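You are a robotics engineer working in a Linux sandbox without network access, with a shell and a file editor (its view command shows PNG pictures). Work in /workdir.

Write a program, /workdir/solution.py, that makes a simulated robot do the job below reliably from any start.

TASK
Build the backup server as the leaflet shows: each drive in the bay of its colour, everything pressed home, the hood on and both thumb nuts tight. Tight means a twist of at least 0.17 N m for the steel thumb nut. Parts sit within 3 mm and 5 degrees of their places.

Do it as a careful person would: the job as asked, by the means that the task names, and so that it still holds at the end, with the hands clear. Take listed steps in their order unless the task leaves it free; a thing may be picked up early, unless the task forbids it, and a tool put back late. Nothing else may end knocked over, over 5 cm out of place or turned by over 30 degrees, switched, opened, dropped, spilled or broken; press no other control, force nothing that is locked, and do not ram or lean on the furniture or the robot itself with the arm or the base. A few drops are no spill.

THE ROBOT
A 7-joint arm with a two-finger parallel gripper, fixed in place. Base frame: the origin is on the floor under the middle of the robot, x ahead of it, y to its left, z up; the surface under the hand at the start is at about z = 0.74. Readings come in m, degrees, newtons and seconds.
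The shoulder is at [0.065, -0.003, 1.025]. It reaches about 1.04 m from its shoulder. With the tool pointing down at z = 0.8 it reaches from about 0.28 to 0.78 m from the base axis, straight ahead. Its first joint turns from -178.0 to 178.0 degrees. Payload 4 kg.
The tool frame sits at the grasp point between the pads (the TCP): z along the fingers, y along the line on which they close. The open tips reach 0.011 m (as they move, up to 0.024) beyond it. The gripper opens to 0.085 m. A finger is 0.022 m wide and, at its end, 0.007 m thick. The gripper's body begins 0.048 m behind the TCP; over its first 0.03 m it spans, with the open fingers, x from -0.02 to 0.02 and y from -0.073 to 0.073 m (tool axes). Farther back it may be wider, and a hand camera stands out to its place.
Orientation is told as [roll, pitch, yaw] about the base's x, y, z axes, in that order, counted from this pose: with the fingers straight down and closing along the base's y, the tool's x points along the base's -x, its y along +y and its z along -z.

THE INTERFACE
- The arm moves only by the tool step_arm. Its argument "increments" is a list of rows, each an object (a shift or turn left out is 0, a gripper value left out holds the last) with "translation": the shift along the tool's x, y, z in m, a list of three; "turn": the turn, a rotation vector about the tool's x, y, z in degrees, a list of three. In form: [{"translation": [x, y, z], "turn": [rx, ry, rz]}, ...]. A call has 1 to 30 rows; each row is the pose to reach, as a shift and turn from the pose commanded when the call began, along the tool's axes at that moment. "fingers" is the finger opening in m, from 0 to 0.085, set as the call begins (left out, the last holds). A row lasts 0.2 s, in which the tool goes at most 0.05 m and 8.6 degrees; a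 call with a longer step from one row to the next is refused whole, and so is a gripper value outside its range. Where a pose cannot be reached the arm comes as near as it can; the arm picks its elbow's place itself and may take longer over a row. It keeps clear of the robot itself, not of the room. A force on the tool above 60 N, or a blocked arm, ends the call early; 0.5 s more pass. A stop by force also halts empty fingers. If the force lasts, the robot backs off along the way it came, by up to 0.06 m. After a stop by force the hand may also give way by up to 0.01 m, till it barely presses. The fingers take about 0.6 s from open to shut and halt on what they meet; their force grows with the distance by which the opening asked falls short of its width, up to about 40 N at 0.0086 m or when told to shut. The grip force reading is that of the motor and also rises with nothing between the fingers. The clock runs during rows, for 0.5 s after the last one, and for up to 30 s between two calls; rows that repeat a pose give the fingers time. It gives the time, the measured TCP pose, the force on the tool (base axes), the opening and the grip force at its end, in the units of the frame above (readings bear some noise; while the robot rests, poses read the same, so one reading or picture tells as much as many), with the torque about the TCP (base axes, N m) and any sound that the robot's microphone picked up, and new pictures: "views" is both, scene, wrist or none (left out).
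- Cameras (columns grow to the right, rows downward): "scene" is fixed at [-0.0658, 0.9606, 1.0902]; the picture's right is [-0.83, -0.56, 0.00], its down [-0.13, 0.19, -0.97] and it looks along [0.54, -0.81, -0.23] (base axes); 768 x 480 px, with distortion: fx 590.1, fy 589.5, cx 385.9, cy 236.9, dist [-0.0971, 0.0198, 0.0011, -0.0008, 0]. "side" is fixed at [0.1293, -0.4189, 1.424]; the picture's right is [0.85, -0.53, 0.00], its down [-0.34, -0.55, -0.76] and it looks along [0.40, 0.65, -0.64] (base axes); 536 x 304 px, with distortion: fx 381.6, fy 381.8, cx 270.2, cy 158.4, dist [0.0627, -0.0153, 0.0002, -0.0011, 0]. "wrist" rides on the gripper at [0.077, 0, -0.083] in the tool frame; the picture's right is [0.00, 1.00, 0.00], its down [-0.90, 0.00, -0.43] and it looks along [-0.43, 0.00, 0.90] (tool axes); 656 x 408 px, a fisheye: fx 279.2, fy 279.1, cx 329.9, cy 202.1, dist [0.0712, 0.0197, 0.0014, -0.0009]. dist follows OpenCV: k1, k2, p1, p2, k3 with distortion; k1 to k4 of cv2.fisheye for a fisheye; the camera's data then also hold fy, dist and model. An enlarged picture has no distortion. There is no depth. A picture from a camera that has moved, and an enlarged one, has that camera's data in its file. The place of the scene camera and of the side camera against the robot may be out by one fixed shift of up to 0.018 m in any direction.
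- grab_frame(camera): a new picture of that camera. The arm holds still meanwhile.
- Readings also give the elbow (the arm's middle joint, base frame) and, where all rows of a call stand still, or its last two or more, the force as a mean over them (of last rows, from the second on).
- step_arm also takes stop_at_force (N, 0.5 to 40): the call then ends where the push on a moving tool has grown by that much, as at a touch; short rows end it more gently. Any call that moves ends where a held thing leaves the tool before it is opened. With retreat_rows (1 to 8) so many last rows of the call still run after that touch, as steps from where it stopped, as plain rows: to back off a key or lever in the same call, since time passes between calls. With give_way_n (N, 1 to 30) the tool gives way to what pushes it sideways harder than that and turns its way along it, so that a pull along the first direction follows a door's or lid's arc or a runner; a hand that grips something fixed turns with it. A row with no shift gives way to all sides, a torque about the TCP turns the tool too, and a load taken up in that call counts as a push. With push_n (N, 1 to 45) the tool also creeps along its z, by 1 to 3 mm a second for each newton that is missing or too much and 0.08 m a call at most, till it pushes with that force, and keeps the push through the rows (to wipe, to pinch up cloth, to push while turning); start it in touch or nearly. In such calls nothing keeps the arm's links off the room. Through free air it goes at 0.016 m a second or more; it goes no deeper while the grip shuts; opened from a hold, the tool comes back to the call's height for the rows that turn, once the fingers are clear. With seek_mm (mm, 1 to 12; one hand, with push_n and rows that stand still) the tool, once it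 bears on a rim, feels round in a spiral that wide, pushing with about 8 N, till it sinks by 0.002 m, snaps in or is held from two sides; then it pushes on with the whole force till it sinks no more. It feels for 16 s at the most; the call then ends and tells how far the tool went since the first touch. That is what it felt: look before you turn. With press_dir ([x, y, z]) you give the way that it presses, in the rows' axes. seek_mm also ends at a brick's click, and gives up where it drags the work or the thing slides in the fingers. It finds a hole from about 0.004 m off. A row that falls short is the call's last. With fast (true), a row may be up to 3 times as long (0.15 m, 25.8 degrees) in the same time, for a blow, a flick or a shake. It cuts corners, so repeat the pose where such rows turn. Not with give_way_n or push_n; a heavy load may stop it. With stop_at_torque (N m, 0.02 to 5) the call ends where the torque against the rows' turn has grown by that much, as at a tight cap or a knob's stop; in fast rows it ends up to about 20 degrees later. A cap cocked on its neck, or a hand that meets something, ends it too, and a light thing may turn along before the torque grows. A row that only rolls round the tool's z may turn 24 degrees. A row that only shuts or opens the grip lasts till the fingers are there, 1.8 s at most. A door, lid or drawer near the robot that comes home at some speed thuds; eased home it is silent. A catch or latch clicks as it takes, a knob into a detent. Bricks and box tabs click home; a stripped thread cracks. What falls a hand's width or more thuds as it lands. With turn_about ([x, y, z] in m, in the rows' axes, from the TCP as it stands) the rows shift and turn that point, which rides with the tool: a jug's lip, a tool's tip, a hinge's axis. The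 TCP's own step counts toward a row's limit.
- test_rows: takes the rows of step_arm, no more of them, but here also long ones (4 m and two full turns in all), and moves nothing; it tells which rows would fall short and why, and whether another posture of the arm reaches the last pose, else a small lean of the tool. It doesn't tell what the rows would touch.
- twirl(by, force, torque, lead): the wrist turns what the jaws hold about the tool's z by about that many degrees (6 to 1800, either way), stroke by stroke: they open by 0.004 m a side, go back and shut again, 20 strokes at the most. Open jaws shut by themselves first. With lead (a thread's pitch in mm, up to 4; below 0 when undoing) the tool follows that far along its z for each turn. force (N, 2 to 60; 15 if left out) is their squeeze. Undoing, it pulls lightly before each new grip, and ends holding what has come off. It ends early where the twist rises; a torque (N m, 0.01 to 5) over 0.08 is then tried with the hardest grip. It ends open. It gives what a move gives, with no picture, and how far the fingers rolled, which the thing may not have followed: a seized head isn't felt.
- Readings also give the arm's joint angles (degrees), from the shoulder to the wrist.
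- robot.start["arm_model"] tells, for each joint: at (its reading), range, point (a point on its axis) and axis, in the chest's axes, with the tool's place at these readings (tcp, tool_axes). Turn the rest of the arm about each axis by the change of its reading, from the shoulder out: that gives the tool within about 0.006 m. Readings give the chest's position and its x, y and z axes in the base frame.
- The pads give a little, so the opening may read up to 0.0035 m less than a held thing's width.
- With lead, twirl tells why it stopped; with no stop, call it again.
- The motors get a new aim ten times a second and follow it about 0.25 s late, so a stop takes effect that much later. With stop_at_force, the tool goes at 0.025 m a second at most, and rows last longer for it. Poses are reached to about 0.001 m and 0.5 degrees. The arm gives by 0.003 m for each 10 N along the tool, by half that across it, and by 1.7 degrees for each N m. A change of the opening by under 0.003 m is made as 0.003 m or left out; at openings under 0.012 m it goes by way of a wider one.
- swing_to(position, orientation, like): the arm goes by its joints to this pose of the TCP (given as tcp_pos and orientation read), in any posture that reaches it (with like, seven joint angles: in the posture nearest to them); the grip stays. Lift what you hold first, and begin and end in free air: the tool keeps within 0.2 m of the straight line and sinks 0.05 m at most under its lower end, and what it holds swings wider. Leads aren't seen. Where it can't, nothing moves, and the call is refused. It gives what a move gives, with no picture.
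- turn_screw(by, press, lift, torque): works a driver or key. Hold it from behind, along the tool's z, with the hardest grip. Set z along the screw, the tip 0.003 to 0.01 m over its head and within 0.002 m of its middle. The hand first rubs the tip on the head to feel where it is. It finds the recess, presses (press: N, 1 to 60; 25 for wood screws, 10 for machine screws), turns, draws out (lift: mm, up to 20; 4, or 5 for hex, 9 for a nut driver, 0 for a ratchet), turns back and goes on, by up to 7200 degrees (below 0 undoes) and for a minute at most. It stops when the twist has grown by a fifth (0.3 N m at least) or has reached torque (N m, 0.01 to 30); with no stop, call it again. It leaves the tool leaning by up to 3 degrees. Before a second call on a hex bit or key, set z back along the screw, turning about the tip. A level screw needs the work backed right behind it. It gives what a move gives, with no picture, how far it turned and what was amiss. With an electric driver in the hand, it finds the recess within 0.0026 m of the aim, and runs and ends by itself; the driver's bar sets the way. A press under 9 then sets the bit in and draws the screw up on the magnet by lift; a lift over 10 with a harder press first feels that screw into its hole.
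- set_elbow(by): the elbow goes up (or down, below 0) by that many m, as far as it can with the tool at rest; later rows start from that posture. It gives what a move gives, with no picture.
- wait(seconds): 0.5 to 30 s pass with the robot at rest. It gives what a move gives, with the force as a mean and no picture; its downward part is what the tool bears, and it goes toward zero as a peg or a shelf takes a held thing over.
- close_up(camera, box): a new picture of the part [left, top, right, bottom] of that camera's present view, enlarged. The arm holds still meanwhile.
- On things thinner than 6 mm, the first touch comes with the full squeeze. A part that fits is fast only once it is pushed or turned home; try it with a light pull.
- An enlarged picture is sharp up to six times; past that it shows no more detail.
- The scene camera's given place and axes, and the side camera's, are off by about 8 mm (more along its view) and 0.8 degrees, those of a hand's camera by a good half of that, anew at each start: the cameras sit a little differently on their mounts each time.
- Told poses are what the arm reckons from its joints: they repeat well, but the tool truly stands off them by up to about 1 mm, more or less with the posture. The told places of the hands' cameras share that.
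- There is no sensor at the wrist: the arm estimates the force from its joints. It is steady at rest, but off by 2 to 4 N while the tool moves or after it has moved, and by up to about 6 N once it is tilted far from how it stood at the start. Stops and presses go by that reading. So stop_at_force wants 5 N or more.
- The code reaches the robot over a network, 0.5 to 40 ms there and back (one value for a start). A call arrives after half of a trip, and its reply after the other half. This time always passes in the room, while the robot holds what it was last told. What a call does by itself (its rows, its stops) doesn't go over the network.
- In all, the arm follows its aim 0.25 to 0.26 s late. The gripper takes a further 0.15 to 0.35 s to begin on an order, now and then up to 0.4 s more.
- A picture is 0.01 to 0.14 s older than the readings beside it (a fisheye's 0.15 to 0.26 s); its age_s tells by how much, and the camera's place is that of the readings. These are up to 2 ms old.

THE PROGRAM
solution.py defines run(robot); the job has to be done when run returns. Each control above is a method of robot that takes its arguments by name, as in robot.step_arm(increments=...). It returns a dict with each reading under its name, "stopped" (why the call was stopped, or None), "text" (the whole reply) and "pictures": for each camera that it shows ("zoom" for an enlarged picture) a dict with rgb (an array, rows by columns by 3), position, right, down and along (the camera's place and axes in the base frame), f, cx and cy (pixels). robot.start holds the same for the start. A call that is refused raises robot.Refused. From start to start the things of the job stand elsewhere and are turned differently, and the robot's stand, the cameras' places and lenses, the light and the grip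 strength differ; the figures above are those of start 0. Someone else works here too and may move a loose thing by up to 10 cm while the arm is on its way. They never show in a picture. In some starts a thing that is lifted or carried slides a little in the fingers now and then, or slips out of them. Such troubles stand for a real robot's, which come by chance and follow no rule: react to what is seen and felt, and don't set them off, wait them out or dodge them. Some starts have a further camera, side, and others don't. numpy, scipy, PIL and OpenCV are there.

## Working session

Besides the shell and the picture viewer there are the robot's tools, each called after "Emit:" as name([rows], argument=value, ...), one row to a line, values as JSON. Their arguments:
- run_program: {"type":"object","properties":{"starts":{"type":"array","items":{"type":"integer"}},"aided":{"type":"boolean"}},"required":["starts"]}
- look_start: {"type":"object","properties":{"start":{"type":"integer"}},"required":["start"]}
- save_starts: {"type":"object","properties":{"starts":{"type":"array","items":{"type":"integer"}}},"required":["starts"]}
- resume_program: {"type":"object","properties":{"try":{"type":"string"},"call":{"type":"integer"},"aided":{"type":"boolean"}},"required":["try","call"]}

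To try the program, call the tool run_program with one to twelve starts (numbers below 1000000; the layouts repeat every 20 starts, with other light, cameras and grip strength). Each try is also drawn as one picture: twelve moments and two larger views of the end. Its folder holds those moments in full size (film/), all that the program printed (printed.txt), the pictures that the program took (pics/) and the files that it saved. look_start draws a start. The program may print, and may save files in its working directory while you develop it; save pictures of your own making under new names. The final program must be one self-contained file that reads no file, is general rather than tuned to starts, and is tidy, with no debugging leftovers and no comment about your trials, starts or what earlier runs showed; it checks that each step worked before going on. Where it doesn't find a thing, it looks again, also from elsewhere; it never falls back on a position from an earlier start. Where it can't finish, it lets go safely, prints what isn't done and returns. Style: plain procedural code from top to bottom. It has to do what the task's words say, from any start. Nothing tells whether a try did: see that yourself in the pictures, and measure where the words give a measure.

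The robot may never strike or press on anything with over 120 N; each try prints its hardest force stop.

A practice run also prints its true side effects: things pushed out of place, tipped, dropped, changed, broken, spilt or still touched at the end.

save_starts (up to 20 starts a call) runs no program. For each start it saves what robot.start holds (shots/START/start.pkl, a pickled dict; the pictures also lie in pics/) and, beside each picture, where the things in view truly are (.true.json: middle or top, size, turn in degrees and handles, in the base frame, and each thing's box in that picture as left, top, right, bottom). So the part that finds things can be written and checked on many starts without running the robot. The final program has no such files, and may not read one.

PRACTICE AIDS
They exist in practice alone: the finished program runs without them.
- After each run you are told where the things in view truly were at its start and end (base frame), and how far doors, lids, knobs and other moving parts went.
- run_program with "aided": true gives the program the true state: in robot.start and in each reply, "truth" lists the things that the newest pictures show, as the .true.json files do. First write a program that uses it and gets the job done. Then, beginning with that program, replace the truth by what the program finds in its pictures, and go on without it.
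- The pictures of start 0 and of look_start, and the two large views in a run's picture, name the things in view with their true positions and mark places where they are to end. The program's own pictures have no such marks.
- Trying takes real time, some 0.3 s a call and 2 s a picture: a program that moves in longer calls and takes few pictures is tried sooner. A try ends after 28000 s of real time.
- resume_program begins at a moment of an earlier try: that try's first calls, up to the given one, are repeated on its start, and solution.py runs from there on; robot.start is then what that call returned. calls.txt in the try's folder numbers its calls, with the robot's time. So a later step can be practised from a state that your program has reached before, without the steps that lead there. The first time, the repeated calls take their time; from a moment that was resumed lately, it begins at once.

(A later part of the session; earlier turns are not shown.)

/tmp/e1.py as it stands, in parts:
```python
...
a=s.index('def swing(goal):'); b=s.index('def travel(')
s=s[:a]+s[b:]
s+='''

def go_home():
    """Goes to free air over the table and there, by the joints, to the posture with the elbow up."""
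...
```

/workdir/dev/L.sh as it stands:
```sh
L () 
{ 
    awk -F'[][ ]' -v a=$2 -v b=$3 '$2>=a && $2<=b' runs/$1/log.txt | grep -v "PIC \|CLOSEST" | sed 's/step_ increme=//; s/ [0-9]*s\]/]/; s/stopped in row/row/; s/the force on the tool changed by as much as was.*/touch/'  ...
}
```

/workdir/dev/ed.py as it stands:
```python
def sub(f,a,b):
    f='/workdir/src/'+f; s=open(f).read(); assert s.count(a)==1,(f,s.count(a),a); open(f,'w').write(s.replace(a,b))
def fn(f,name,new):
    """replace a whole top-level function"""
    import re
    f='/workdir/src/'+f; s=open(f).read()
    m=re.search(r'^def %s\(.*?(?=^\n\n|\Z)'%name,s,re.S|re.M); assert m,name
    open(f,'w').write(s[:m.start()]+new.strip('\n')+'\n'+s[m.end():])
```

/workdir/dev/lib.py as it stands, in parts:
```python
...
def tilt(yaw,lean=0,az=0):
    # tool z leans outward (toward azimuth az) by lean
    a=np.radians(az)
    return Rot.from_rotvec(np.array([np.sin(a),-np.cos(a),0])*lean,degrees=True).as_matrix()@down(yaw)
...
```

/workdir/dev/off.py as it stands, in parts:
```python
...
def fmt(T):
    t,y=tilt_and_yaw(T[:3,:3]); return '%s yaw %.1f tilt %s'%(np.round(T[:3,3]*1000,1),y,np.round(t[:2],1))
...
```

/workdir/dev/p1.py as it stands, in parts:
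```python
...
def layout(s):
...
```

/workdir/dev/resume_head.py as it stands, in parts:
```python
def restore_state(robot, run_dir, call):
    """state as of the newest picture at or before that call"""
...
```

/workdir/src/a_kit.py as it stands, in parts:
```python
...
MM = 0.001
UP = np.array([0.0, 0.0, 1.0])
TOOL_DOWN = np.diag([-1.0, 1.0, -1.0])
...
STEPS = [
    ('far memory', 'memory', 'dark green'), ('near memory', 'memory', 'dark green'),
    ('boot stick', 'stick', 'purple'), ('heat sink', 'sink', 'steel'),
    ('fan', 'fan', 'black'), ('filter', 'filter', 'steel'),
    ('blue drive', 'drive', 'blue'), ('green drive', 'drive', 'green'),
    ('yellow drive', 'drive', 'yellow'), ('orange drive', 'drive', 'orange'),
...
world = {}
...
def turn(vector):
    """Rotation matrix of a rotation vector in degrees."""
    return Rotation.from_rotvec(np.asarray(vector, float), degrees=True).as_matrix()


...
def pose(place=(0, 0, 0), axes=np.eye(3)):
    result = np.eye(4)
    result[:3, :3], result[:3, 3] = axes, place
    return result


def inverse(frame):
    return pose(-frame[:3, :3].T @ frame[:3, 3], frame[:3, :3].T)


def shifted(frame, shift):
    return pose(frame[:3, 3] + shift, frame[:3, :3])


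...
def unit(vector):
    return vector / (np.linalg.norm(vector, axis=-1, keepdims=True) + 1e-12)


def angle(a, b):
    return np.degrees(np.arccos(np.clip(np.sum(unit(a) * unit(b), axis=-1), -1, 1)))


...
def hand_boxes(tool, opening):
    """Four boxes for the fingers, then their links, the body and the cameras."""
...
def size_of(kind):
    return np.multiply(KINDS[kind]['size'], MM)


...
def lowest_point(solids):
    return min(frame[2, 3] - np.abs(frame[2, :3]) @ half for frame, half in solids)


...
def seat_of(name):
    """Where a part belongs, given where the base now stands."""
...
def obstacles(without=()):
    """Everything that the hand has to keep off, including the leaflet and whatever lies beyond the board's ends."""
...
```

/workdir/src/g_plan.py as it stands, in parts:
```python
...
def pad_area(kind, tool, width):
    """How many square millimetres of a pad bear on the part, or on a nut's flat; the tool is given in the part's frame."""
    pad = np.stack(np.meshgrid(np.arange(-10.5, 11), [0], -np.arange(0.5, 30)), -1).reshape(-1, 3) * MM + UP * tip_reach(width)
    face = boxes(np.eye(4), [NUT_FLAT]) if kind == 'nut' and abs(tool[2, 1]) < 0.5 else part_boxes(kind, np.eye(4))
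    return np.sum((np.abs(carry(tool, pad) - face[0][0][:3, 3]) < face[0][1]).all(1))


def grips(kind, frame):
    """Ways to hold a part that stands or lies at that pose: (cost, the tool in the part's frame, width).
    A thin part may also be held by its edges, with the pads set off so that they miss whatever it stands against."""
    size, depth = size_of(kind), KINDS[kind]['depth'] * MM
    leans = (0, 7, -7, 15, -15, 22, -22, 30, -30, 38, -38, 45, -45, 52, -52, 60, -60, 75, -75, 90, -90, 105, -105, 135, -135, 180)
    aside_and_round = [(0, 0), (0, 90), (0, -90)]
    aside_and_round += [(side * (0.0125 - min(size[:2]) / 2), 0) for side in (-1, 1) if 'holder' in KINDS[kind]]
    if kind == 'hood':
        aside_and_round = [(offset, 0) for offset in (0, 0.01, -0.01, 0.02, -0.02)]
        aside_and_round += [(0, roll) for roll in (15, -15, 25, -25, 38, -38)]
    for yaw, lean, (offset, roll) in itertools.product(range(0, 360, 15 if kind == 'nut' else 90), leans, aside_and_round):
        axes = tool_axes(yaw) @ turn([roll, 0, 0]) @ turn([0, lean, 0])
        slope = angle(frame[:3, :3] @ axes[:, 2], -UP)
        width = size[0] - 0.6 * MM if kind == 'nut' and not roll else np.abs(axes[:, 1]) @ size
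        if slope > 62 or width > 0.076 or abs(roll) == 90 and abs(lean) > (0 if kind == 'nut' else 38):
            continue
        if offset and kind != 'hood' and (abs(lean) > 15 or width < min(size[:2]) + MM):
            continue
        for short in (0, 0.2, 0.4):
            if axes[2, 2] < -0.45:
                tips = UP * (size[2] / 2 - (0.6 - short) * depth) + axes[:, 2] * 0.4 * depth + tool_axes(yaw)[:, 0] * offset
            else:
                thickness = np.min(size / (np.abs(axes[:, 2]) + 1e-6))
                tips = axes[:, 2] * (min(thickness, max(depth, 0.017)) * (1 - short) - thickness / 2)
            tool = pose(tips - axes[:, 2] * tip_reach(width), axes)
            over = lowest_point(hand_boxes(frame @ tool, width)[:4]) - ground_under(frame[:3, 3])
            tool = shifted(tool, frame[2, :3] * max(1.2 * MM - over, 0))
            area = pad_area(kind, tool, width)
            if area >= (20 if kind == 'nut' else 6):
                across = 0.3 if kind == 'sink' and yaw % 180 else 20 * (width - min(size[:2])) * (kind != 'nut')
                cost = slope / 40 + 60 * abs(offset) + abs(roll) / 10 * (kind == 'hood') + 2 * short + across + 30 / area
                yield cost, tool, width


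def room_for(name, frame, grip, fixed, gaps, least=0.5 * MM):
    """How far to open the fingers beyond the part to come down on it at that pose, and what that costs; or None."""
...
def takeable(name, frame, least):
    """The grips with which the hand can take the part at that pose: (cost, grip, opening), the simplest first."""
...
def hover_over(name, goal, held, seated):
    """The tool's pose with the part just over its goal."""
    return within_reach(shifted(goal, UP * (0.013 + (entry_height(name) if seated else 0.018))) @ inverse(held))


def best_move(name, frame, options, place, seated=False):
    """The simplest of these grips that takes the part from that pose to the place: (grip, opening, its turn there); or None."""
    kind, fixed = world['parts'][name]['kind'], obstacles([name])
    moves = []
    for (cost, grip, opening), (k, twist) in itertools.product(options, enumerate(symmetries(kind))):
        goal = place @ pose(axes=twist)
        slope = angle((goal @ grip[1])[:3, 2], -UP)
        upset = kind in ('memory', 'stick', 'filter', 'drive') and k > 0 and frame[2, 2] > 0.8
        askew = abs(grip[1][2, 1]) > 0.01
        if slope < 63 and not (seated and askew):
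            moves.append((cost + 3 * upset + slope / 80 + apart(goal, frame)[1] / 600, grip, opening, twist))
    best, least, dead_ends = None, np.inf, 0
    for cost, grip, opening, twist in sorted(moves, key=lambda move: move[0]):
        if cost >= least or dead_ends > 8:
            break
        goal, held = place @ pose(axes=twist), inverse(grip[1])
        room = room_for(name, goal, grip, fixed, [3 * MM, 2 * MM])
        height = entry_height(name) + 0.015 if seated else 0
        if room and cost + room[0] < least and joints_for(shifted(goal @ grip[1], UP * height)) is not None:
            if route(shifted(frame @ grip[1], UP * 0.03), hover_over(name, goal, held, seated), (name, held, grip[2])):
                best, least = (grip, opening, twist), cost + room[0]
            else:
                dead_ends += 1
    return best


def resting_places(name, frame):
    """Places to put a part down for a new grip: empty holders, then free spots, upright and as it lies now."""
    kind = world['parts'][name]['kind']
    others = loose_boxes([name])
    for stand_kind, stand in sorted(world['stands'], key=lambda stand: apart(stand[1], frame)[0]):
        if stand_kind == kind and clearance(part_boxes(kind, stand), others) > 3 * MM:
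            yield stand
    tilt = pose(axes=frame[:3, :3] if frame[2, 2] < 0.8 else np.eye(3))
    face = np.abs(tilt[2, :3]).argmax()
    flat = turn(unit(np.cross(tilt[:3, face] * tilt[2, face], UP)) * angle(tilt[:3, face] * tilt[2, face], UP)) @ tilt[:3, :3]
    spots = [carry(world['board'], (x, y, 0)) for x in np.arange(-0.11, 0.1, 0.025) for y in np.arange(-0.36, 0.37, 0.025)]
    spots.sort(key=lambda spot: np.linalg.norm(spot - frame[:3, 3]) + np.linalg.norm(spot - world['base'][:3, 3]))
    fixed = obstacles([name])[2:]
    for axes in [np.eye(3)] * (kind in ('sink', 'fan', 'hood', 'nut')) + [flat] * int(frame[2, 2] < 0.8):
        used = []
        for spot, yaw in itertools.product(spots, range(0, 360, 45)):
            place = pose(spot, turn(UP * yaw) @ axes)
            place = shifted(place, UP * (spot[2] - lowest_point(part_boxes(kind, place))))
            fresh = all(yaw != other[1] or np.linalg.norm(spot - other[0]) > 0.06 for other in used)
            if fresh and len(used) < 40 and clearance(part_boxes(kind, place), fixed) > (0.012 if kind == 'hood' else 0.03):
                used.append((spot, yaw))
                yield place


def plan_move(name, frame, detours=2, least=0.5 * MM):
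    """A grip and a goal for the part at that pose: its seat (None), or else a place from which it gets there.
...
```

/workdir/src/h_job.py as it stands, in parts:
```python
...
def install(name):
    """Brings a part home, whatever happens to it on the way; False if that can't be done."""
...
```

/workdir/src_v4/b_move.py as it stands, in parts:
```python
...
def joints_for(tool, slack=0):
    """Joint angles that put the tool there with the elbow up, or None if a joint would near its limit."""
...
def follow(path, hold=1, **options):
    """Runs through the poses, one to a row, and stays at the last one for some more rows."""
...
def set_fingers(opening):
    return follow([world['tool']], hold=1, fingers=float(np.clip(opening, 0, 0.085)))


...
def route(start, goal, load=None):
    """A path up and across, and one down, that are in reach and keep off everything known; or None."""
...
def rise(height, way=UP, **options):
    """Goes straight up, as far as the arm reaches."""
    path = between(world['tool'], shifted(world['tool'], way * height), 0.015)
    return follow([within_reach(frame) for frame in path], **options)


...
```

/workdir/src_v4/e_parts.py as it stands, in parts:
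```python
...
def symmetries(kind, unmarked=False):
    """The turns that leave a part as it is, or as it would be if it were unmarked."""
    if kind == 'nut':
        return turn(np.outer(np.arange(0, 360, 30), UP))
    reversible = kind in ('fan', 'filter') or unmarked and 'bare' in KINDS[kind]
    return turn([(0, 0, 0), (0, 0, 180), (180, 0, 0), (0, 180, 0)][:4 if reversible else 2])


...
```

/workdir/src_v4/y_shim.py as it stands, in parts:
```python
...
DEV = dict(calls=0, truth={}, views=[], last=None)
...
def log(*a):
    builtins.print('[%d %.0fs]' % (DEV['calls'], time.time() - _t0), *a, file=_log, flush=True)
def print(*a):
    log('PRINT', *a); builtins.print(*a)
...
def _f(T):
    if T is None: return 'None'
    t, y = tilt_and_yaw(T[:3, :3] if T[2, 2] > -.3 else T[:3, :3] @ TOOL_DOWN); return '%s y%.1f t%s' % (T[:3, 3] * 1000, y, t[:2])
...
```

```bash
cd /workdir && ls runs | tail -3 && . dev/L.sh && L 029_start111 380 520 200 | grep -v "^\[[0-9]*\]    [0-9]* fingers=0.085\|twirl\|fingers=0.036" | head -60
```

```text
028_start109
028_start111
029_start111
[382]    wait seconds=0.5 t1035 [ 599.8  220.  1057.6] [-5.6, -5.6, -174.4] F [1.4, -0.6, 1.3] w85.0 J [19, 44, 1, 40, -7, 101, -14]  
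[382] === INSTALL far nut
[382] CHECK_SEAT far nut False  
[400] TAKE_STOCK far nu:None stands 10 (4s)
[404] RECOGNISE far nut 0.76 [430.7 208.2 751.9] y15.0 t[ 15.1 -89.1] ERR [0.7 0.2 0.9] dyaw 5.0 tilt 90/90 
[404] PLAN far nut ('cost 2.5', '[416.2 211.9 773.2] y15.1 t[-13.  -33.6]', 'w 23 open 28', 'twist 90', '[525.8 170.2 756.2] y0.0 t[0. 0.]') 3s
[405]    2 fingers=0.0284 t1076 [473.8 142.8 967.2] [-17.5, -6.0, -117.3] F [2.1, 1.1, 1.7] w28.9 J [8, 34, -11, 77, -2, 85, 45]  
[406]    26 t1082 [413.2 227.9 969.7] [-23.0, -28.3, 20.6] F [1.9, -0.2, -1.7] w28.9 J [32, 19, -32, 115, 56, 60, 98]  
[407]    5 stop_at=12.0 t1089 [413.9 227.4 815.4] [-23.6, -28.3, 21.3] F [0.8, 0.9, -2.9] w28.9 J [41, 39, -23, 125, 82, 51, 63]  
[408] STILL_THERE far nut True ERR [0.7 0.2 0.9] dyaw 5.0 tilt 90/90 
[409]    4 stop_at=9.0 t1091 [415.9 212.1 773.3] [-23.0, -28.2, 21.1] F [1.6, 1.3, -1.4] w28.9 J [41, 45, -21, 128, 92, 49, 52]  
[410]    2 fingers=0.0 t1093 [413.6 212.8 780.2] [-23.3, -28.6, 21.1] F [-5.8, -0.8, 13.9] w0.0 J [41, 44, -21, 128, 91, 50, 53]  
[411]    2 fingers=0.006 t1095 [413.  213.1 780.7] [-23.3, -28.6, 21.1] F [1.7, -0.4, -1.9] w5.9 J [41, 44, -21, 128, 91, 50, 53]  
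[412]    4 stop_at=12.0 t1097 [413.6 226.3 811.1] [-23.3, -28.6, 21.1] F [1.4, 0.9, -2.3] w5.9 J [41, 40, -23, 126, 83, 50, 61]  
[412] PICK_UP far nut FAILED 
[412] CHECK_SEAT far nut False  
[413]    12 fingers=0.006 t1100 [428.6 203.4 975.7] [0.8, -16.1, 15.0] F [1.3, -0.3, 0.7] w5.9 J [-9, 15, -50, 111, 24, 46, 142]  
[416] RECOGNISE far nut 0.76 [436.8 207.4 752. ] y50.2 t[ 49.5 -75.9] ERR [0.8 0.4 1. ] dyaw 17.2 tilt 91/90 
[416] PLAN far nut ('cost 0.6', '[436.1 208.  775.3] y-56.9 t[-1.5 -1.7]', 'w 15 open 29', 'twist 30', '[525.8 170.2 760.7] y33.0 t[ 49.  -75.5]') 2s
[417]    2 fingers=0.029 t1112 [482.5 161.3 964.3] [-16.9, -6.7, -104.3] F [1.5, 0.9, 1.7] w28.9 J [9, 38, -17, 73, 5, 88, 50]  
[418]    11 t1114 [436.2 207.7 959.1] [0.4, -2.5, -57.0] F [1.2, 1.2, -0.5] w28.9 J [9, 24, -30, 97, 16, 63, 79]  
[419]    5 stop_at=12.0 t1121 [434.7 208.1 813.3] [0.7, -1.9, -57.0] F [2.0, 0.8, 0.5] w28.9 J [14, 37, -24, 108, 25, 39, 70]  
[420] STILL_THERE far nut True ERR [0.8 0.4 1. ] dyaw 17.2 tilt 91/90 
[421]    3 stop_at=9.0 t1123 [436.8 207.1 775.3] [0.7, -1.9, -57.0] F [1.8, 0.7, 0.8] w28.9 J [16, 41, -21, 110, 28, 34, 68]  
[422]    2 fingers=0.0 t1124 [436.4 208.1 775.4] [0.8, -2.4, -57.0] F [1.3, 0.9, 0.5] w14.8 J [17, 41, -20, 110, 28, 34, 67]  
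[423]    4 stop_at=20.0 t1126 [436.9 207.8 805.5] [0.8, -2.4, -57.0] F [2.4, 0.8, 0.0] w14.8 J [15, 38, -23, 108, 26, 38, 69]  
[423] PICK_UP far nut ok 
[424]    8 t1128 [523.2 174.8 949.6] [0.0, -14.7, -57.0] F [1.3, 2.5, -0.9] w14.8 J [15, 31, -24, 87, 29, 67, 75]  
[425]    5 stop_at=12.0 t1134 [522.3 175.  814.2] [0.1, -15.1, -57.0] F [1.5, 1.4, -0.6] w14.8 J [18, 42, -18, 97, 38, 49, 64]  
[426]    9 stop_at=6.0 t1137 [523.3 175.  783.5] [0.1, -15.1, -57.0] F [0.9, 1.5, 1.4] w14.8 J [19, 45, -17, 98, 40, 45, 62]  
[426] SET_DOWN far nut True 
[427]    2 fingers=0.0208 t1138 [523.  175.1 782.2] [-0.4, -15.2, -56.9] F [1.0, 1.3, -0.5] w20.3 J [20, 46, -17, 97, 40, 46, 62]  
[428]    4 stop_at=12.0 t1140 [523.  175.5 822.8] [-0.4, -15.2, -56.9] F [1.2, 1.2, -1.1] w20.3 J [18, 42, -19, 96, 37, 51, 65]  
[428] CHECK_SEAT far nut False  
[429]    9 fingers=0.0208 t1143 [491.8 123.1 976.8] [14.3, -10.2, -57.7] F [1.2, -1.2, -1.1] w20.3 J [-7, 16, -34, 108, 24, 46, 84]  
[432] RECOGNISE far nut 0.73 [528.  167.5 759.7] y53.7 t[ 48.2 -76. ] ERR [1.  0.5 0.7] dyaw 20.7 tilt 90/90 (3s)
[432] PLAN far nut ('cost 0.6', '[524.2 173.4 777.9] y-57.6 t[-17.9 -11.4]', 'w 15 open 29', 'twist 30', '[525.8 170.2 760.7] y32.4 t[ 48.2 -76. ]') 2s
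[433]    2 fingers=0.029 t1154 [566.9  92.2 967.9] [-19.2, -1.4, -116.5] F [2.8, 0.3, 1.7] w28.9 J [-4, 46, -20, 56, 4, 95, 50]  
[434]    15 t1158 [524.3 174.  964. ] [-0.1, -21.6, -57.6] F [2.2, 1.8, -2.0] w28.9 J [18, 32, -25, 87, 37, 72, 68]  
[435]    5 stop_at=12.0 t1164 [523.5 173.5 822.7] [-0.2, -21.1, -57.7] F [1.4, 2.0, -0.6] w28.9 J [21, 43, -20, 96, 45, 54, 56]  
[436] STILL_THERE far nut True ERR [1.  0.5 0.7] dyaw 20.7 tilt 90/90 
[437]    4 stop_at=9.0 t1166 [524.3 173.3 777.9] [0.4, -21.5, -57.9] F [3.1, 1.2, -2.6] w28.9 J [23, 47, -17, 98, 48, 48, 50]  
[438]    2 fingers=0.0 t1168 [524.4 173.4 778. ] [0.4, -21.5, -57.9] F [3.5, 1.4, -2.5] w14.8 J [23, 47, -17, 98, 48, 48, 50]  
[439]    4 stop_at=20.0 t1170 [524.  173.1 808.6] [0.4, -21.5, -57.9] F [1.9, 0.7, -1.5] w14.8 J [22, 44, -19, 98, 46, 52, 54]  
[439] PICK_UP far nut ok 
[440]    7 t1172 [522.  177.9 943.7] [-0.3, -29.7, -57.5] F [1.5, 1.0, -2.7] w14.8 J [26, 34, -21, 89, 43, 72, 59]  
[441]    5 stop_at=12.0 t1178 [521.3 178.3 808.8] [0.2, -29.9, -57.6] F [0.2, 2.3, -3.5] w14.8 J [28, 46, -17, 97, 53, 57, 44]  
[442]    10 stop_at=6.0 t1180 [520.2 178.3 777.4] [0.2, -29.9, -57.6] F [1.1, 0.8, -4.2] w14.8 J [29, 49, -16, 98, 55, 54, 41]  
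[442] SET_DOWN far nut True 
[443]    2 fingers=0.0208 t1182 [520.2 178.5 777.3] [-0.1, -30.3, -57.5] F [1.0, 0.9, -3.0] w20.3 J [30, 50, -16, 98, 55, 54, 41]  
[444]    4 stop_at=12.0 t1184 [520.1 178.2 817.4] [-0.1, -30.3, -57.5] F [1.5, 0.9, -2.6] w20.3 J [28, 45, -17, 97, 52, 58, 45]  
[444] CHECK_SEAT far nut False  
[445]    11 fingers=0.0208 t1187 [491.1 101.9 970.2] [17.9, -5.5, -57.9] F [2.7, 0.7, -2.1] w20.3 J [-20, 15, -39, 111, 16, 39, 95]  
[448] RECOGNISE far nut 0.73 [526.6 168.3 760.1] y68.2 t[ 48.3 -76.3] ERR [0.6 0.3 1.1] dyaw 35.2 tilt 90/90 
[448] PLAN far nut ('cost 2.9', '[518.8 155.  781.6] y25.8 t[ 35.1 -14.7]', 'w 23 open 28', 'twist 180', '[525.8 170.2 756.2] y0.0 t[0. 0.]') 4s
[449]    2 fingers=0.0284 t1199 [566.4 114.3 974.3] [-17.0, -7.3, -116.3] F [0.7, 0.6, 0.3] w28.9 J [2, 48, -19, 52, 8, 99, 45]  
[450]    30 t1206 [535.5 134.1 976. ] [8.4, -30.8, 55.5] F [0.9, -0.2, 0.9] w28.9 J [5, 23, 10, 101, -43, 57, -93]  
[451]    6 t1207 [529.4 137.5 975.9] [27.5, -27.6, 18.9] F [-0.1, -0.3, -0.2] w28.9 J [4, 21, 13, 108, -54, 54, -112]  
[452]    5 stop_at=12.0 t1214 [529.7 137.8 827.1] [27.5, -27.6, 19.0] F [1.6, -0.7, 1.1] w28.9 J [-2, 38, 6, 116, -76, 41, -82]  
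[453] STILL_THERE far nut True ERR [0.6 0.3 1.1] dyaw 35.2 tilt 90/90 
```

```bash
cd /workdir && . dev/L.sh && L 029_start111 453 520 200 | grep -v "^\[[0-9]*\]    [0-9]* fingers=0.085\|fingers=0.036" | head -50; L 024_start71 403 430 200 | head -32
```

```text
[453] STILL_THERE far nut True ERR [0.6 0.3 1.1] dyaw 35.2 tilt 90/90 
[454]    4 stop_at=9.0 t1217 [518.6 154.7 781.6] [27.2, -27.1, 19.1] F [1.6, -0.2, 0.6] w28.9 J [-2, 44, 2, 119, -86, 36, -71]  
[455]    2 fingers=0.0 t1218 [518.1 153.2 783.3] [27.3, -27.1, 19.2] F [0.0, 0.6, 2.1] w0.0 J [-2, 44, 2, 119, -86, 37, -71] row 2: the held thing left the tool; the commanded pose is  
[456]    2 fingers=0.006 t1220 [517.9 153.1 784.2] [27.3, -27.1, 19.2] F [-1.0, 0.2, 3.3] w5.9 J [-2, 44, 2, 119, -85, 37, -71]  
[457]    4 stop_at=12.0 t1222 [527.2 139.8 820.2] [27.2, -27.1, 19.2] F [0.0, -0.4, 0.9] w5.9 J [-2, 39, 4, 116, -76, 40, -82]  
[457] PICK_UP far nut FAILED 
[457] CHECK_SEAT far nut False  
[458]    30 fingers=0.006 t1228 [524.5 183.9 976.9] [-4.1, 19.0, -151.6] F [1.5, -0.1, 0.0] w5.9 J [6, 19, -13, 101, -4, 42, 13]  
[459]    28 fingers=0.006 t1235 [521.5 227.2 976.2] [-14.8, -10.1, 26.6] F [1.3, 0.4, -2.3] w5.9 J [9, 32, -43, 88, 42, 68, 142]  
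[463] RECOGNISE far nut 0.72 [533.3 177.2 759.5] y26.0 t[-18.3 -89.1] ERR [1.3 0.2 0.5] dyaw 37.0 tilt 91/90 (5s)
[463] PLAN far nut ('cost 2.2', '[518.2 182.7 778.5] y-9.6 t[-13. -29.]', 'w 23 open 37', 'twist 60', 'None') 1s
[464]    2 fingers=0.0374 t1253 [600.4 212.3 966.8] [19.1, -2.6, 85.6] F [0.3, 0.3, 1.6] w37.4 J [20, 57, 16, 32, -22, 109, -108]  
[465]    30 t1260 [541.9 196.2 965.4] [14.6, -10.3, -83.8] F [1.9, -0.4, -2.7] w37.4 J [20, 27, -17, 90, 28, 58, 49]  
[466]    12 t1262 [519.2 189.6 964.8] [-8.8, -30.5, -7.3] F [0.6, 0.0, -3.2] w37.4 J [20, 24, -26, 105, 52, 53, 95]  
[467]    5 stop_at=12.0 t1269 [520.  187.7 827. ] [-9.2, -30.8, -7.3] F [-0.7, 1.2, -2.8] w37.4 J [28, 38, -16, 114, 74, 40, 67]  
[468] STILL_THERE far nut True ERR [1.3 0.2 0.5] dyaw 37.0 tilt 91/90 
[469]    4 stop_at=9.0 t1271 [518.2 183.2 778.3] [-8.8, -30.4, -7.0] F [-0.1, -0.1, -1.8] w37.4 J [30, 44, -13, 116, 84, 36, 56]  
[470]    2 fingers=0.0 t1273 [518.5 183.  779.2] [-8.9, -30.5, -7.0] F [1.0, -0.6, 0.7] w22.6 J [30, 44, -13, 116, 84, 36, 56]  
[471]    4 stop_at=20.0 t1275 [518.1 183.1 808.5] [-8.8, -30.4, -7.0] F [0.0, 0.2, -4.1] w22.6 J [28, 40, -15, 115, 78, 38, 63]  
[471] PICK_UP far nut ok 
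[472]    25 t1280 [721.2   5.6 955.2] [0.0, 60.1, -90.0] F [0.4, -0.2, 2.1] w22.6 J [-28, 75, -35, 25, -25, 99, 102]  
[473]    2 stop_at=12.0 t1282 [721.1   5.7 934.2] [0.0, 60.0, -89.9] F [0.1, -0.6, 2.6] w22.6 J [-28, 76, -34, 27, -25, 97, 104]  
[474] FOLLOW_BASE None  
[474] BRING_OVER_SEAT far nut True ERR [ 0.1 -0.2  0.9] dyaw -31.9 tilt 0/1 
[475]    2 stop_at=12.0 t1283 [721.2   5.7 926.9] [0.1, 60.0, -89.9] F [0.5, -1.7, 2.7] w22.6 J [-28, 76, -34, 27, -24, 97, 104]  
[476]    5 stop_at=7.0 t1284 [721.    5.7 921.5] [0.0, 60.1, -89.9] F [0.6, -1.1, 4.6] w22.6 J [-28, 77, -34, 27, -24, 96, 105] row 4: touch
[477]    10 push_n=8.0 seek_mm=4.0 t1293 [721.    3.1 917. ] [-0.5, 61.0, -91.4] F [1.2, -0.8, 4.2] w22.2 J [-29, 77, -35, 29, -25, 95, 105] row 10: it sank and bears again, or is held from two sides;
[478]    6 push_n=2.0 give_wa=2.0 t1295 [721.1   3.3 917.9] [-0.4, 61.0, -91.2] F [0.6, -1.3, 1.8] w22.2 J [-29, 77, -35, 29, -25, 95, 105]  
[478] INSERT far nut True fast False [ 0.2 -2.1  6.2] 
[479]    2 fingers=0.0282 t1296 [721.1   3.2 917.9] [-0.3, 61.0, -91.2] F [1.0, -1.3, 2.3] w28.5 J [-29, 77, -35, 29, -25, 95, 105]  
[480]    4 stop_at=12.0 t1298 [720.8   3.1 958.1] [-0.4, 61.0, -91.2] F [-0.4, 0.8, 1.8] w28.5 J [-29, 74, -35, 27, -26, 98, 102]  
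[484] FOLLOW_BASE [661.3 129.7 749.2] y-0.2 t[-0. -0.] ERR [ 1.3 -0.3  1.2] dyaw -0.2 tilt 0/0 
[484] CHECK_SEAT far nut True h 5.6 ERR [ 1.1 -0.5  0.3] dyaw -28.8 tilt 1/0 
[486]    12 t1310 [720.8  24.4 946.8] [-0.3, -0.1, -178.0] F [0.9, 0.2, 1.0] w36.3 J [3, 56, 3, 36, -2, 89, 1]  
[487]    3 stop_at=9.0 t1312 [721.2  24.6 926.2] [0.1, 0.2, -178.0] F [-0.4, -0.4, 0.3] w36.3 J [3, 56, 3, 39, -2, 85, 1]  
[488]    twirl by=900.0 force=15.0 torque=0.25 lead=1.0 t1373 [721.7  23.4 924.4] [0.3, -0.4, 11.3] F [1.1, 0.1, 0.1] w34.3 J [10, 57, 29, 40, -24, 87, -161]  ['fingers rolled: 890.0', 'strokes: 6']
[489]    twirl by=900.0 force=15.0 torque=0.25 lead=1.0 t1445 [721.5  23.8 921.3] [-0.4, -0.7, 10.8] F [0.3, 0.0, 0.9] w34.3 J [11, 56, 30, 42, -24, 85, -161]  ['fingers rolled: 900.0', 'strokes: 6']
[490]    twirl by=900.0 force=15.0 torque=0.25 lead=1.0 t1492 [721.   23.9 922.1] [-0.6, 0.7, 155.8] F [1.3, -0.6, -0.4] w34.3 J [3, 55, 4, 42, -3, 83, -25] the twist at the wrist rose to the torque a
[492]    4 stop_at=12.0 t1496 [721.   23.6 961.6] [-0.6, 0.7, 155.8] F [1.0, -0.6, -0.4] w37.1 J [3, 54, 4, 35, -3, 89, -25]  
[492] TIGHTEN far nut True 
[496] FOLLOW_BASE [660.8 130.3 748.4] y-0.2 t[-0. -0.] ERR [0.8 0.3 0.4] dyaw -0.2 tilt 0/0 
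[496] CHECK_SEAT far nut True h 0.2 ERR [ 0.9 -0.   0.9] dyaw -3.9 tilt 0/0 
[496] === DONE far nut
[497]    5 t1504 [ 678.6   57.2 1102. ] [7.5, 7.6, 155.8] F [1.1, 0.9, -0.4] w85.0 J [12, 47, 8, 25, 4, 105, -30]  
[497] END
[404]    17 fingers=0.085 t1119 [472.9 144.8 967.7] [-17.5, -5.4, -117.3] F [0.4, 0.2, 1.4] w85.2 J [7, 34, -11, 78, -2, 85, 45]  
[405] RECOGNISE far nut 0.83 [430.6 207.7 751.4] y-7.5 t[ 15.6 -88.7] ERR [ 0.6 -0.3  0.4] dyaw -17.5 tilt 90/90 
[405] PLAN far nut ('cost 1.8', '[414.6 208.7 771.6] y13.4 t[ -6.  -31.8]', 'w 23 open 37', 'twist 120', 'None') 1s
[406]    2 fingers=0.0374 t1124 [472.9 144.8 967.8] [-17.5, -5.4, -117.3] F [0.3, 0.2, 1.4] w37.9 J [7, 34, -11, 78, -2, 85, 45]  
[407]    25 t1130 [413.  218.6 966.9] [-14.4, -29.3, 17.1] F [0.7, 0.7, 0.1] w37.9 J [25, 14, -33, 120, 53, 48, 100]  
[408]    5 stop_at=12.0 t1136 [412.1 218.5 817.4] [-14.4, -29.2, 17.1] F [1.9, 1.1, 0.7] w37.9 J [36, 35, -22, 131, 91, 41, 56]  
[409] STILL_THERE far nut True ERR [ 0.6 -0.3  0.4] dyaw -17.5 tilt 90/90 
[410]    4 stop_at=9.0 t1139 [414.8 208.1 771.9] [-14.4, -29.2, 17.1] F [1.6, 0.4, 1.3] w37.9 J [36, 43, -20, 133, 104, 43, 42]  
[411]    2 fingers=0.0 t1140 [415.3 208.7 772.7] [-14.4, -29.3, 17.1] F [1.8, 0.4, 2.7] w22.8 J [36, 42, -20, 133, 104, 43, 42]  
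[412]    4 stop_at=20.0 t1142 [415.4 208.6 802.1] [-14.4, -29.2, 17.0] F [1.0, -0.2, -0.8] w22.8 J [36, 37, -21, 132, 97, 41, 50]  
[412] PICK_UP far nut ok 
[413]    30 t1149 [720.9   4.9 955.1] [-0.1, 59.6, -89.9] F [1.0, 1.0, -0.2] w22.8 J [-28, 76, -40, 24, -20, 99, 101]  
[414]    2 stop_at=12.0 t1150 [721.5   3.6 934. ] [0.1, 60.2, -89.9] F [0.8, 0.6, -0.3] w22.8 J [-29, 77, -40, 26, -20, 97, 103]  
[415] FOLLOW_BASE [660.6 129.  747.7] y0.2 t[-0.  0.] ERR [ 0.6 -1.  -0.3] dyaw 0.2 tilt 0/0 
[415] BRING_OVER_SEAT far nut True ERR [-0.5  0.3  0.2] dyaw -87.0 tilt 0/4 
[416]    2 stop_at=12.0 t1152 [721.1   2.  925.9] [0.1, 60.2, -89.9] F [0.5, 1.1, 0.1] w22.8 J [-29, 78, -40, 26, -19, 96, 103]  
[417]    5 stop_at=7.0 t1153 [721.4   1.6 916.9] [0.1, 59.8, -89.7] F [1.4, 0.6, 0.4] w22.3 J [-29, 78, -40, 26, -19, 96, 104] row 5: touch
[418]    10 push_n=8.0 seek_mm=4.0 t1170 [721.1   1.3 915.7] [-0.2, 60.6, -91.5] F [3.5, 3.8, 7.4] w22.3 J [-30, 77, -40, 30, -20, 94, 104]  ['the tool went since the first touch: [-0.0005, -0.0005, -
[419]    6 push_n=2.0 give_wa=2.0 t1172 [721.1   1.3 915.8] [-0.5, 60.3, -91.7] F [2.8, 3.2, 1.4] w22.3 J [-30, 77, -40, 30, -20, 94, 104]  
[419] INSERT far nut True fast False [ 0.5 -1.2  4.5] 
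[420]    2 fingers=0.0283 t1174 [719.5  -0.2 914.5] [-1.2, 60.0, -92.3] F [1.6, 1.4, 0.6] w28.1 J [-30, 77, -40, 30, -20, 94, 104]  
[421]    4 stop_at=12.0 t1176 [720.1  -0.8 954.7] [-1.1, 60.0, -92.3] F [0.0, 0.5, -1.0] w28.1 J [-30, 75, -40, 27, -20, 97, 100]  
[422]    10 fingers=0.085 t1179 [ 671.5  -45.8 1032.6] [19.9, 19.3, -85.9] F [1.5, 0.0, 0.3] w85.2 J [-33, 36, -32, 69, -5, 62, 101]  
[424]    15 fingers=0.085 t1183 [ 695.5   12.4 1055.6] [1.2, 3.1, -149.3] F [0.6, 0.5, 0.3] w85.2 J [-1, 47, -7, 33, 4, 96, 28]  
[425] FOLLOW_BASE [661.1 129.5 746.8] y-0.2 t[ 0. -0.] ERR [ 1.  -0.5 -1.2] dyaw -0.2 tilt 0/0 
[425] CHECK_SEAT far nut True h 7.4 ERR [ 1.  -0.6  1.9] dyaw 88.1 tilt 1/0 
[426]    2 fingers=0.036 t1185 [ 695.5   12.3 1055.8] [1.2, 3.1, -149.3] F [0.7, 0.5, 0.2] w35.5 J [-1, 47, -7, 33, 4, 96, 28]  
[427]    11 t1188 [720.8  24.3 947. ] [-0.2, 0.0, -177.8] F [0.5, 1.1, 0.2] w35.5 J [1, 56, -2, 36, 2, 89, 0]  
[428]    2 stop_at=9.0 t1189 [721.1  24.3 928.4] [-0.2, 0.1, -177.8] F [1.1, 0.1, 1.6] w35.5 J [1, 56, -2, 38, 2, 86, 0]  
[429]    twirl by=1800.0 force=15.0 torque=0.25 lead=1.0 t1250 [721.8  23.7 926.5] [0.4, -0.3, 11.6] F [0.7, -0.3, 0.1] w35.3 J [10, 57, 28, 40, -24, 87, -161]  ['fingers rolled: 890.0', 'strokes: 6']
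[430]    twirl by=1800.0 force=15.0 torque=0.25 lead=1.0 t1321 [722.   24.  924.8] [-0.4, -0.8, 11.0] F [0.4, 0.5, 0.2] w34.1 J [11, 56, 30, 42, -24, 86, -161]  ['fingers rolled: 900.0', 'strokes: 6']
```

```bash
cd /workdir && cat > /tmp/a.py <<'E'
exec(open('/workdir/dev/p1.py').read().split("if __name__")[0])
def P(p,y,t,tool=False):
    return pose(np.array(p)*MM,turn([*t,0])@turn(UP*y)@(TOOL_DOWN if tool else np.eye(3)))
for tag,n,t in [('ok',P([430.6,207.7,751.4],-7.5,[15.6,-88.7]),P([414.6,208.7,771.6],13.4,[-6,-31.8],1)),
 ('ok',P([533.3,177.2,759.5],26,[-18.3,-89.1]),P([518.2,182.7,778.5],-9.6,[-13,-29],1)),
 ('bad',P([430.7,208.2,751.4],-13.1,[14.6,-89]),P([412,211.3,772.9],17.2,[-12.5,-41.6],1)),
 ('bad',P([430.7,208.2,751.9],15,[15.1,-89.1]),P([416.2,211.9,773.2],15.1,[-13,-33.6],1)),
 ('bad',P([526.6,168.3,760.1],68.2,[48.3,-76.3]),P([518.8,155,781.6],25.8,[35.1,-14.7],1))]:
    g=inverse(n)@t
    print(tag,pad_area('nut',g,.0234),pad_area('nut',inverse(shifted(n,-UP*MM))@t,.0234),'closing tilt %.0f'%(90-angle(t[:3,1],UP)),'lean %.0f'%angle(g[:3,2],-UP))
layout(11)
for n,k,c in STEPS[:13]: world['parts'][n].update(home=True,pose=seat_of(n))
name='far nut'
for fr in (P([430.6,207.7,751.4],-7.5,[15.6,-88.7]),P([430.7,208.2,751.9],15,[15.1,-89.1])):
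  world['parts'][name]['pose']=fr
  for c,g,o in takeable(name,fr,.0005):
    t=fr@g[1]
    if abs(g[1][2,1])<.01: print('%.1f'%c,pad_area('nut',g[1],g[2]),'ct %.0f'%(90-angle(t[:3,1],UP)),'lean %.0f'%angle(g[1][:3,2],-UP),'open %.0f'%(o*1e3),end=' | ')
  print()
E
python /tmp/a.py
```

```text
ok 34 23 closing tilt -13 lean 60
ok 53 42 closing tilt -8 lean 60
bad 5 1 closing tilt -23 lean 52
bad 26 17 closing tilt -20 lean 60
bad 20 9 closing tilt 24 lean 60
0.7 70 ct 13 lean 90 open 37 | 0.9 73 ct -13 lean 90 open 37 | 1.1 80 ct 13 lean 75 open 37 | 1.2 80 ct -13 lean 75 open 37 | 1.2 68 ct 13 lean 105 open 37 | 1.4 68 ct -13 lean 105 open 37 | 1.4 50 ct -2 lean 90 open 37 | 1.5 40 ct 13 lean 90 open 37 | 1.6 42 ct 13 lean 75 open 37 | 1.6 40 ct -13 lean 90 open 37 | 1.6 42 ct -13 lean 75 open 37 | 1.8 50 ct 28 lean 90 open 28 | 1.9 65 ct -13 lean 60 open 37 | 1.9 30 ct 13 lean 105 open 37 | 1.9 50 ct -28 lean 90 open 28 | 2.1 65 ct 13 lean 60 open 37 | 2.1 30 ct -13 lean 105 open 37 | 2.2 76 ct -2 lean 105 open 28 | 2.4 54 ct -13 lean 60 open 37 | 2.4 45 ct 28 lean 75 open 28 | 2.5 43 ct -2 lean 105 open 37 | 2.5 45 ct -28 lean 75 open 28 | 2.5 54 ct 13 lean 60 open 37 | 2.6 20 ct 28 lean 90 open 37 | 2.6 35 ct 28 lean 105 open 28 | 2.7 20 ct -28 lean 90 open 37 | 2.8 35 ct -28 lean 105 open 28 | 2.9 41 ct -13 lean 60 open 37 | 3.1 41 ct 13 lean 60 open 37 | 4.1 20 ct -17 lean 90 open 28 | 4.4 20 ct 17 lean 90 open 28 | 
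1.1 50 ct 5 lean 90 open 37 | 1.2 71 ct 5 lean 90 open 37 | 1.3 50 ct -5 lean 90 open 37 | 1.4 71 ct -5 lean 90 open 37 | 1.5 50 ct 20 lean 90 open 37 | 1.6 76 ct 5 lean 105 open 37 | 1.6 50 ct -20 lean 90 open 37 | 1.7 47 ct 5 lean 105 open 37 | 1.8 77 ct 20 lean 90 open 37 | 1.8 76 ct -5 lean 105 open 37 | 1.9 47 ct -5 lean 105 open 37 | 1.9 77 ct -20 lean 90 open 37 | 2.0 67 ct 20 lean 75 open 37 | 2.0 67 ct -20 lean 75 open 37 | 2.0 57 ct 20 lean 105 open 37 | 2.2 50 ct -10 lean 90 open 37 | 2.2 55 ct 20 lean 75 open 37 | 2.2 57 ct -20 lean 105 open 37 | 2.2 55 ct -20 lean 75 open 37 | 2.3 43 ct 20 lean 105 open 37 | 2.4 20 ct 5 lean 90 open 37 | 2.5 46 ct -20 lean 60 open 28 | 2.5 43 ct -20 lean 105 open 37 | 2.6 46 ct 20 lean 60 open 28 | 2.6 20 ct -5 lean 90 open 37 | 2.7 44 ct 35 lean 90 open 28 | 2.7 41 ct -20 lean 52 open 28 | 2.8 44 ct -35 lean 90 open 28 | 2.9 41 ct 20 lean 52 open 28 | 3.1 33 ct -20 lean 60 open 28 | 3.1 40 ct 35 lean 90 open 28 | 3.2 40 ct -35 lean 90 open 28 | 3.2 42 ct 25 lean 75 open 28 | 3.2 33 ct 20 lean 60 open 28 | 3.3 42 ct -25 lean 75 open 28 | 3.4 22 ct 35 lean 75 open 28 | 3.5 22 ct -35 lean 75 open 28 | 3.5 28 ct -20 lean 52 open 28 | 3.7 28 ct 20 lean 52 open 28 | 4.0 21 ct -20 lean 60 open 28 | 4.2 21 ct 20 lean 60 open 28 | 
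```

```bash
cd /workdir && cat > /tmp/e.py <<'E'
exec(open('/workdir/dev/ed.py').read())
sub('g_plan.py',"""    for yaw, lean, (offset, roll) in itertools.product(range(0, 360, 15 if kind == 'nut' else 90), leans, aside_and_round):
""","""    yaws = np.arange(0, 360, 15) + np.degrees(np.arctan2(frame[2, 1], frame[2, 0])) if kind == 'nut' else range(0, 360, 90)
    for yaw, lean, (offset, roll) in itertools.product(yaws, leans, aside_and_round):
""")
sub('g_plan.py',"area >= (20 if kind == 'nut' else 6)","area >= (32 if kind == 'nut' else 6)")
E
python /tmp/e.py; cat > /tmp/a.py <<'E'
exec(open('/workdir/dev/p1.py').read().split("if __name__")[0])
def P(p,y,t,tool=False):
    return pose(np.array(p)*MM,turn([*t,0])@turn(UP*y)@(TOOL_DOWN if tool else np.eye(3)))
layout(11)
for n,k,c in STEPS[:13]: world['parts'][n].update(home=True,pose=seat_of(n))
name='far nut'
for fr in (P([430.6,207.7,751.4],-7.5,[15.6,-88.7]),P([430.7,208.2,751.9],15,[15.1,-89.1]),P([436.8,207.4,752],50,[49.5,-75.9]),P([528,167.5,759.7],53.7,[48.2,-76]),P([533.3,177.2,759.5],26,[-18.3,-89.1]),P([480,100,759.5],26,[0,89.1]),P([480,100,759.5],26,[90,0]),P([480,100,755.5],26,[180,0])):
  for it in range(3):
    world['parts'][name]['pose']=fr; t0=time.time()
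    m=plan_move(name,fr)
    if not m: print('none'); break
    g,o,tw,place=m; t=fr@g[1]
    print('area',pad_area('nut',g[1],g[2]),'w %.0f'%(g[2]*1e3),'ct %.0f'%(90-angle(t[:3,1],UP)),'lean %.0f'%angle(g[1][:3,2],-UP),'open %.0f'%(o*1e3),np.round(joints_for(t)[4:]),place is not None and fmt(place),'%.0fs'%(time.time()-t0),end=' | ')
    if place is None: break
    fr=place@pose(axes=tw)
  print()
E
python /tmp/a.py
```

```text
area 33 w 23 ct -15 lean 60 open 37 [102.  31.  41.] False 1s | 
area 35 w 23 ct -15 lean 60 open 37 [102.  32.  40.] False 0s | 
area 283 w 15 ct 1 lean 90 open 29 [-0. 31. 94.] [525. 170. 760.] yaw 33.0 tilt [ 49.  -75.5] 2s | area 42 w 23 ct 15 lean 60 open 37 [-100.   27.  -57.] False 1s | 
area 38 w 23 ct 15 lean 60 open 37 [-100.   27.  -58.] False 1s | 
area 77 w 23 ct 0 lean 60 open 37 [103.  23.  34.] False 1s | 
area 277 w 15 ct 1 lean 90 open 29 [21. 42. 49.] [525. 120. 760.] yaw 90.2 tilt [-90.   -0.3] 4s | area 46 w 23 ct 15 lean 60 open 37 [44. 50. 15.] False 1s | 
area 68 w 23 ct 0 lean 60 open 37 [-48.  42. -40.] False 1s | 
none
```

```bash
cd /workdir && cat > /tmp/e.py <<'E'
exec(open('/workdir/dev/ed.py').read())
sub('g_plan.py','''"""Places to put a part down for a new grip: empty holders, then free spots, upright and as it lies now."""''',
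'''"""Places to put a part down for a new grip: empty holders, then free spots, upright and, if it has toppled, on its side."""''')
sub('g_plan.py',"""    tilt = pose(axes=frame[:3, :3] if frame[2, 2] < 0.8 else np.eye(3))
    face = np.abs(tilt[2, :3]).argmax()
    flat = turn(unit(np.cross(tilt[:3, face] * tilt[2, face], UP)) * angle(tilt[:3, face] * tilt[2, face], UP)) @ tilt[:3, :3]
""","""    face = np.abs(frame[2, :2]).argmax() if frame[2, 2] > -0.8 else size_of(kind)[:2].argmin()
    upper = frame[:3, face] * np.copysign(1, frame[2, face])
    flat = turn(unit(np.cross(upper, UP)) * angle(upper, UP)) @ frame[:3, :3]
""")
E
python /tmp/e.py; sed -i 's/^for fr in (.*/for fr in (P([480,100,755.5],26,[180,0]),P([500,300,755.5],26,[0,180]),P([650,-100,755.5],6,[0,180]),P([660,130,895.5],6,[0,180]),P([430,130,749.5],6,[0,165]),P([480,100,759.5],26,[90,0])):/' /tmp/a.py; python /tmp/a.py; . dev/L.sh;  L 024_start74 407 440 200 | grep "RECOG\|PLAN"
```

```text
none

none

none

none

none

area 68 w 23 ct 0 lean 60 open 37 [-48.  42. -40.] False 1s | 
[413] RECOGNISE near nut 0.98 [553.6 254.1 755.9] y-15.0 t[0. 0.] ERR [-0.4  1.1  0.9] dyaw -5.0 tilt 0/0 
[413] PLAN near nut ('cost 1.1', '[546.3 256.1 778.1] y-15.0 t[ -5.7 -21.3]', 'w 23 open 37', 'twist 30', 'None') 3s
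```

```bash
cd /workdir && cat > /tmp/c.py <<'E'
exec(open('/tmp/a.py').read().split("for fr in")[0])
fr=P([480,100,755.5],26,[180,0]); world['parts'][name]['pose']=fr
import collections
print(collections.Counter((round(angle(g[1][:3,2],-UP)),round(g[2]*1e3),pad_area('nut',g[1],g[2])) for g in grips('nut',fr)))
o=takeable(name,fr,.0005); print(collections.Counter((round(angle(g[1][:3,2],-UP))) for c,g,_ in o))
E
python /tmp/c.py
```

```text
Counter({(180, 23, np.int64(80)): 24, (135, 23, np.int64(45)): 24, (180, 23, np.int64(64)): 20, (180, 23, np.int64(40)): 20, (135, 23, np.int64(47)): 8, (135, 23, np.int64(53)): 8, (135, 23, np.int64(54)): 8, (135, 23, np.int64(36)): 8, (180, 23, np.int64(100)): 4, (180, 23, np.int64(50)): 4})
Counter({180: 66, 135: 21})
```

```bash
cd /workdir && cat >> /tmp/c.py <<'E'
k=0
for place in resting_places(name,fr):
    if place[2,2]<.8:
        k+=1
        if k>8: break
        fixed=obstacles([name]); res=[]
        for c,g,op in o:
            for tw in symmetries('nut'):
                goal=place@pose(axes=tw); t=goal@g[1]
                if angle(t[:3,2],-UP)<63: res.append((lowest_point(hand_boxes(t,g[2]+.004)[:4])-.748,joints_for(t) is not None,room_for(name,goal,g,fixed,[.003,.002]) is not None))
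        res=np.array(res); m=best_move(name,fr,o,place)
        print(fmt(place),len(res),np.round(res[:,0].max()*1e3,1),res[:,1:].sum(0),m is not None,m and plan_move(name,place@pose(axes=m[2]),1) is not None)
E
python /tmp/c.py
```

```text
Counter({(180, 23, np.int64(80)): 24, (135, 23, np.int64(45)): 24, (180, 23, np.int64(64)): 20, (180, 23, np.int64(40)): 20, (135, 23, np.int64(47)): 8, (135, 23, np.int64(53)): 8, (135, 23, np.int64(54)): 8, (135, 23, np.int64(36)): 8, (180, 23, np.int64(100)): 4, (180, 23, np.int64(50)): 4})
Counter({180: 66, 135: 21})
[525. 120. 760.] yaw 154.0 tilt [39.5 80.9] 76 -1.5 [34.  0.] False None
[525. 120. 760.] yaw -161.0 tilt [-29.3  85.1] 76 -1.5 [13.  0.] False None
[525. 120. 760.] yaw -116.0 tilt [-80.9  39.5] 76 -1.5 [42.  0.] False None
[525. 120. 760.] yaw -71.0 tilt [-85.1 -29.3] 76 -1.5 [58.  0.] False None
[525. 120. 760.] yaw -26.0 tilt [-39.5 -80.9] 76 -1.5 [30.  0.] False None
[525. 120. 760.] yaw 19.0 tilt [ 29.3 -85.1] 76 -1.5 [0. 0.] False None
[525. 120. 760.] yaw 64.0 tilt [ 80.9 -39.5] 76 -1.5 [43.  0.] False None
[525. 120. 760.] yaw 109.0 tilt [85.1 29.3] 76 -1.5 [69.  0.] False None
```

```bash
cd /workdir && cat > /tmp/e.py <<'E'
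exec(open('/workdir/dev/ed.py').read())
sub('g_plan.py',"room = room_for(name, goal, grip, fixed, [3 * MM, 2 * MM])","room = room_for(name, goal if seated else shifted(goal, UP * 2 * MM), grip, fixed, [3 * MM, 2 * MM])")
E
python /tmp/e.py; python /tmp/a.py
```

```text
area 53 w 23 ct -0 lean 135 open 37 [60. 52. 23.] [525. 120. 760.] yaw -116.0 tilt [-80.9  39.5] 7s | area 32 w 23 ct 30 lean 60 open 32 [ 43.  63. -12.] [525.  120.  755.5] yaw 0.0 tilt [0. 0.] 4s | area 82 w 23 ct 0 lean 7 open 37 [ 10.  30. 123.] False 3s | 
area 53 w 23 ct -0 lean 135 open 37 [  41.   74. -139.] [525. 270. 760.] yaw 64.0 tilt [-80.9  39.5] 5s | area 42 w 23 ct 15 lean 60 open 37 [23. 86.  9.] False 4s | 
none

none

area 35 w 23 ct -13 lean 135 open 37 [-48.  51.  -4.] [525. 120. 760.] yaw 85.4 tilt [-89.7   7.2] 1s | area 46 w 23 ct 15 lean 60 open 28 [41. 53. 15.] False 1s | 
area 68 w 23 ct 0 lean 60 open 37 [-48.  42. -40.] False 1s | 
```

```bash
cd /workdir && sed -i 's/^for fr in (.*/for fr in (P([700,60,895.5],6,[0,180]),P([610,200,895.5],6,[0,180]),P([600,-40,755.5],6,[0,180]),P([600,340,755.5],6,[0,180]),P([560,130,755.5],6,[0,180])):/' /tmp/a.py; python /tmp/a.py; grep -n "INSTALL n" runs/028_start100/log.txt | tail -1; cat > dev/t22.py <<'E'

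_bring = bring_over_seat
DEV['drops'] = 0
def bring_over_seat(load, twist):
    name, held, width = load
    if DEV['drops'] >= 4:
        return _bring(load, twist)
    DEV['drops'] += 1
    chance = np.random.default_rng(int(world['tool'][0, 3] * 1e6) % 100000)
    legs = route(world['tool'], hover_over(name, seat_of(name) @ pose(axes=twist), held, True), load)
    path = legs[0] + legs[1]
    follow(path[:chance.integers(2, len(path))], hold=0)
    set_fingers(width + 0.012); set_fingers(0)
    log('=== DROPPED', name, 'source', _f(world['tool'] @ held))
    return False

def _run(robot):
    restore_state(robot, 'runs/RUN', CALL)
    for name in ('near nut', 'far nut'):
        DEV['drops'] = 0
        install(name)
    rise(0.05)
E
```

```text
area 36 w 23 ct 0 lean 135 open 37 [-86.  26. 114.] [525.  95. 760.] yaw 84.0 tilt [-89.5   9.4] 3s | area 46 w 23 ct 15 lean 60 open 28 [42. 52. 14.] False 1s | 
area 53 w 23 ct -0 lean 135 open 37 [  45.   76. -121.] [525. 170. 760.] yaw 84.0 tilt [-89.5   9.4] 2s | area 46 w 23 ct 15 lean 60 open 28 [36. 59. 15.] False 1s | 
area 47 w 23 ct 0 lean 135 open 37 [-65.  51. 143.] [525.  20. 760.] yaw 84.0 tilt [-89.5   9.4] 3s | area 42 w 23 ct 15 lean 60 open 28 [50. 45. 13.] False 1s | 
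area 36 w 23 ct -0 lean 135 open 37 [  41.   86. -124.] [525. 270. 760.] yaw 84.0 tilt [-89.5   9.4] 7s | area 70 w 23 ct 0 lean 60 open 37 [20. 84. 35.] False 1s | 
none

532:[354 1083s] === INSTALL near nut
```

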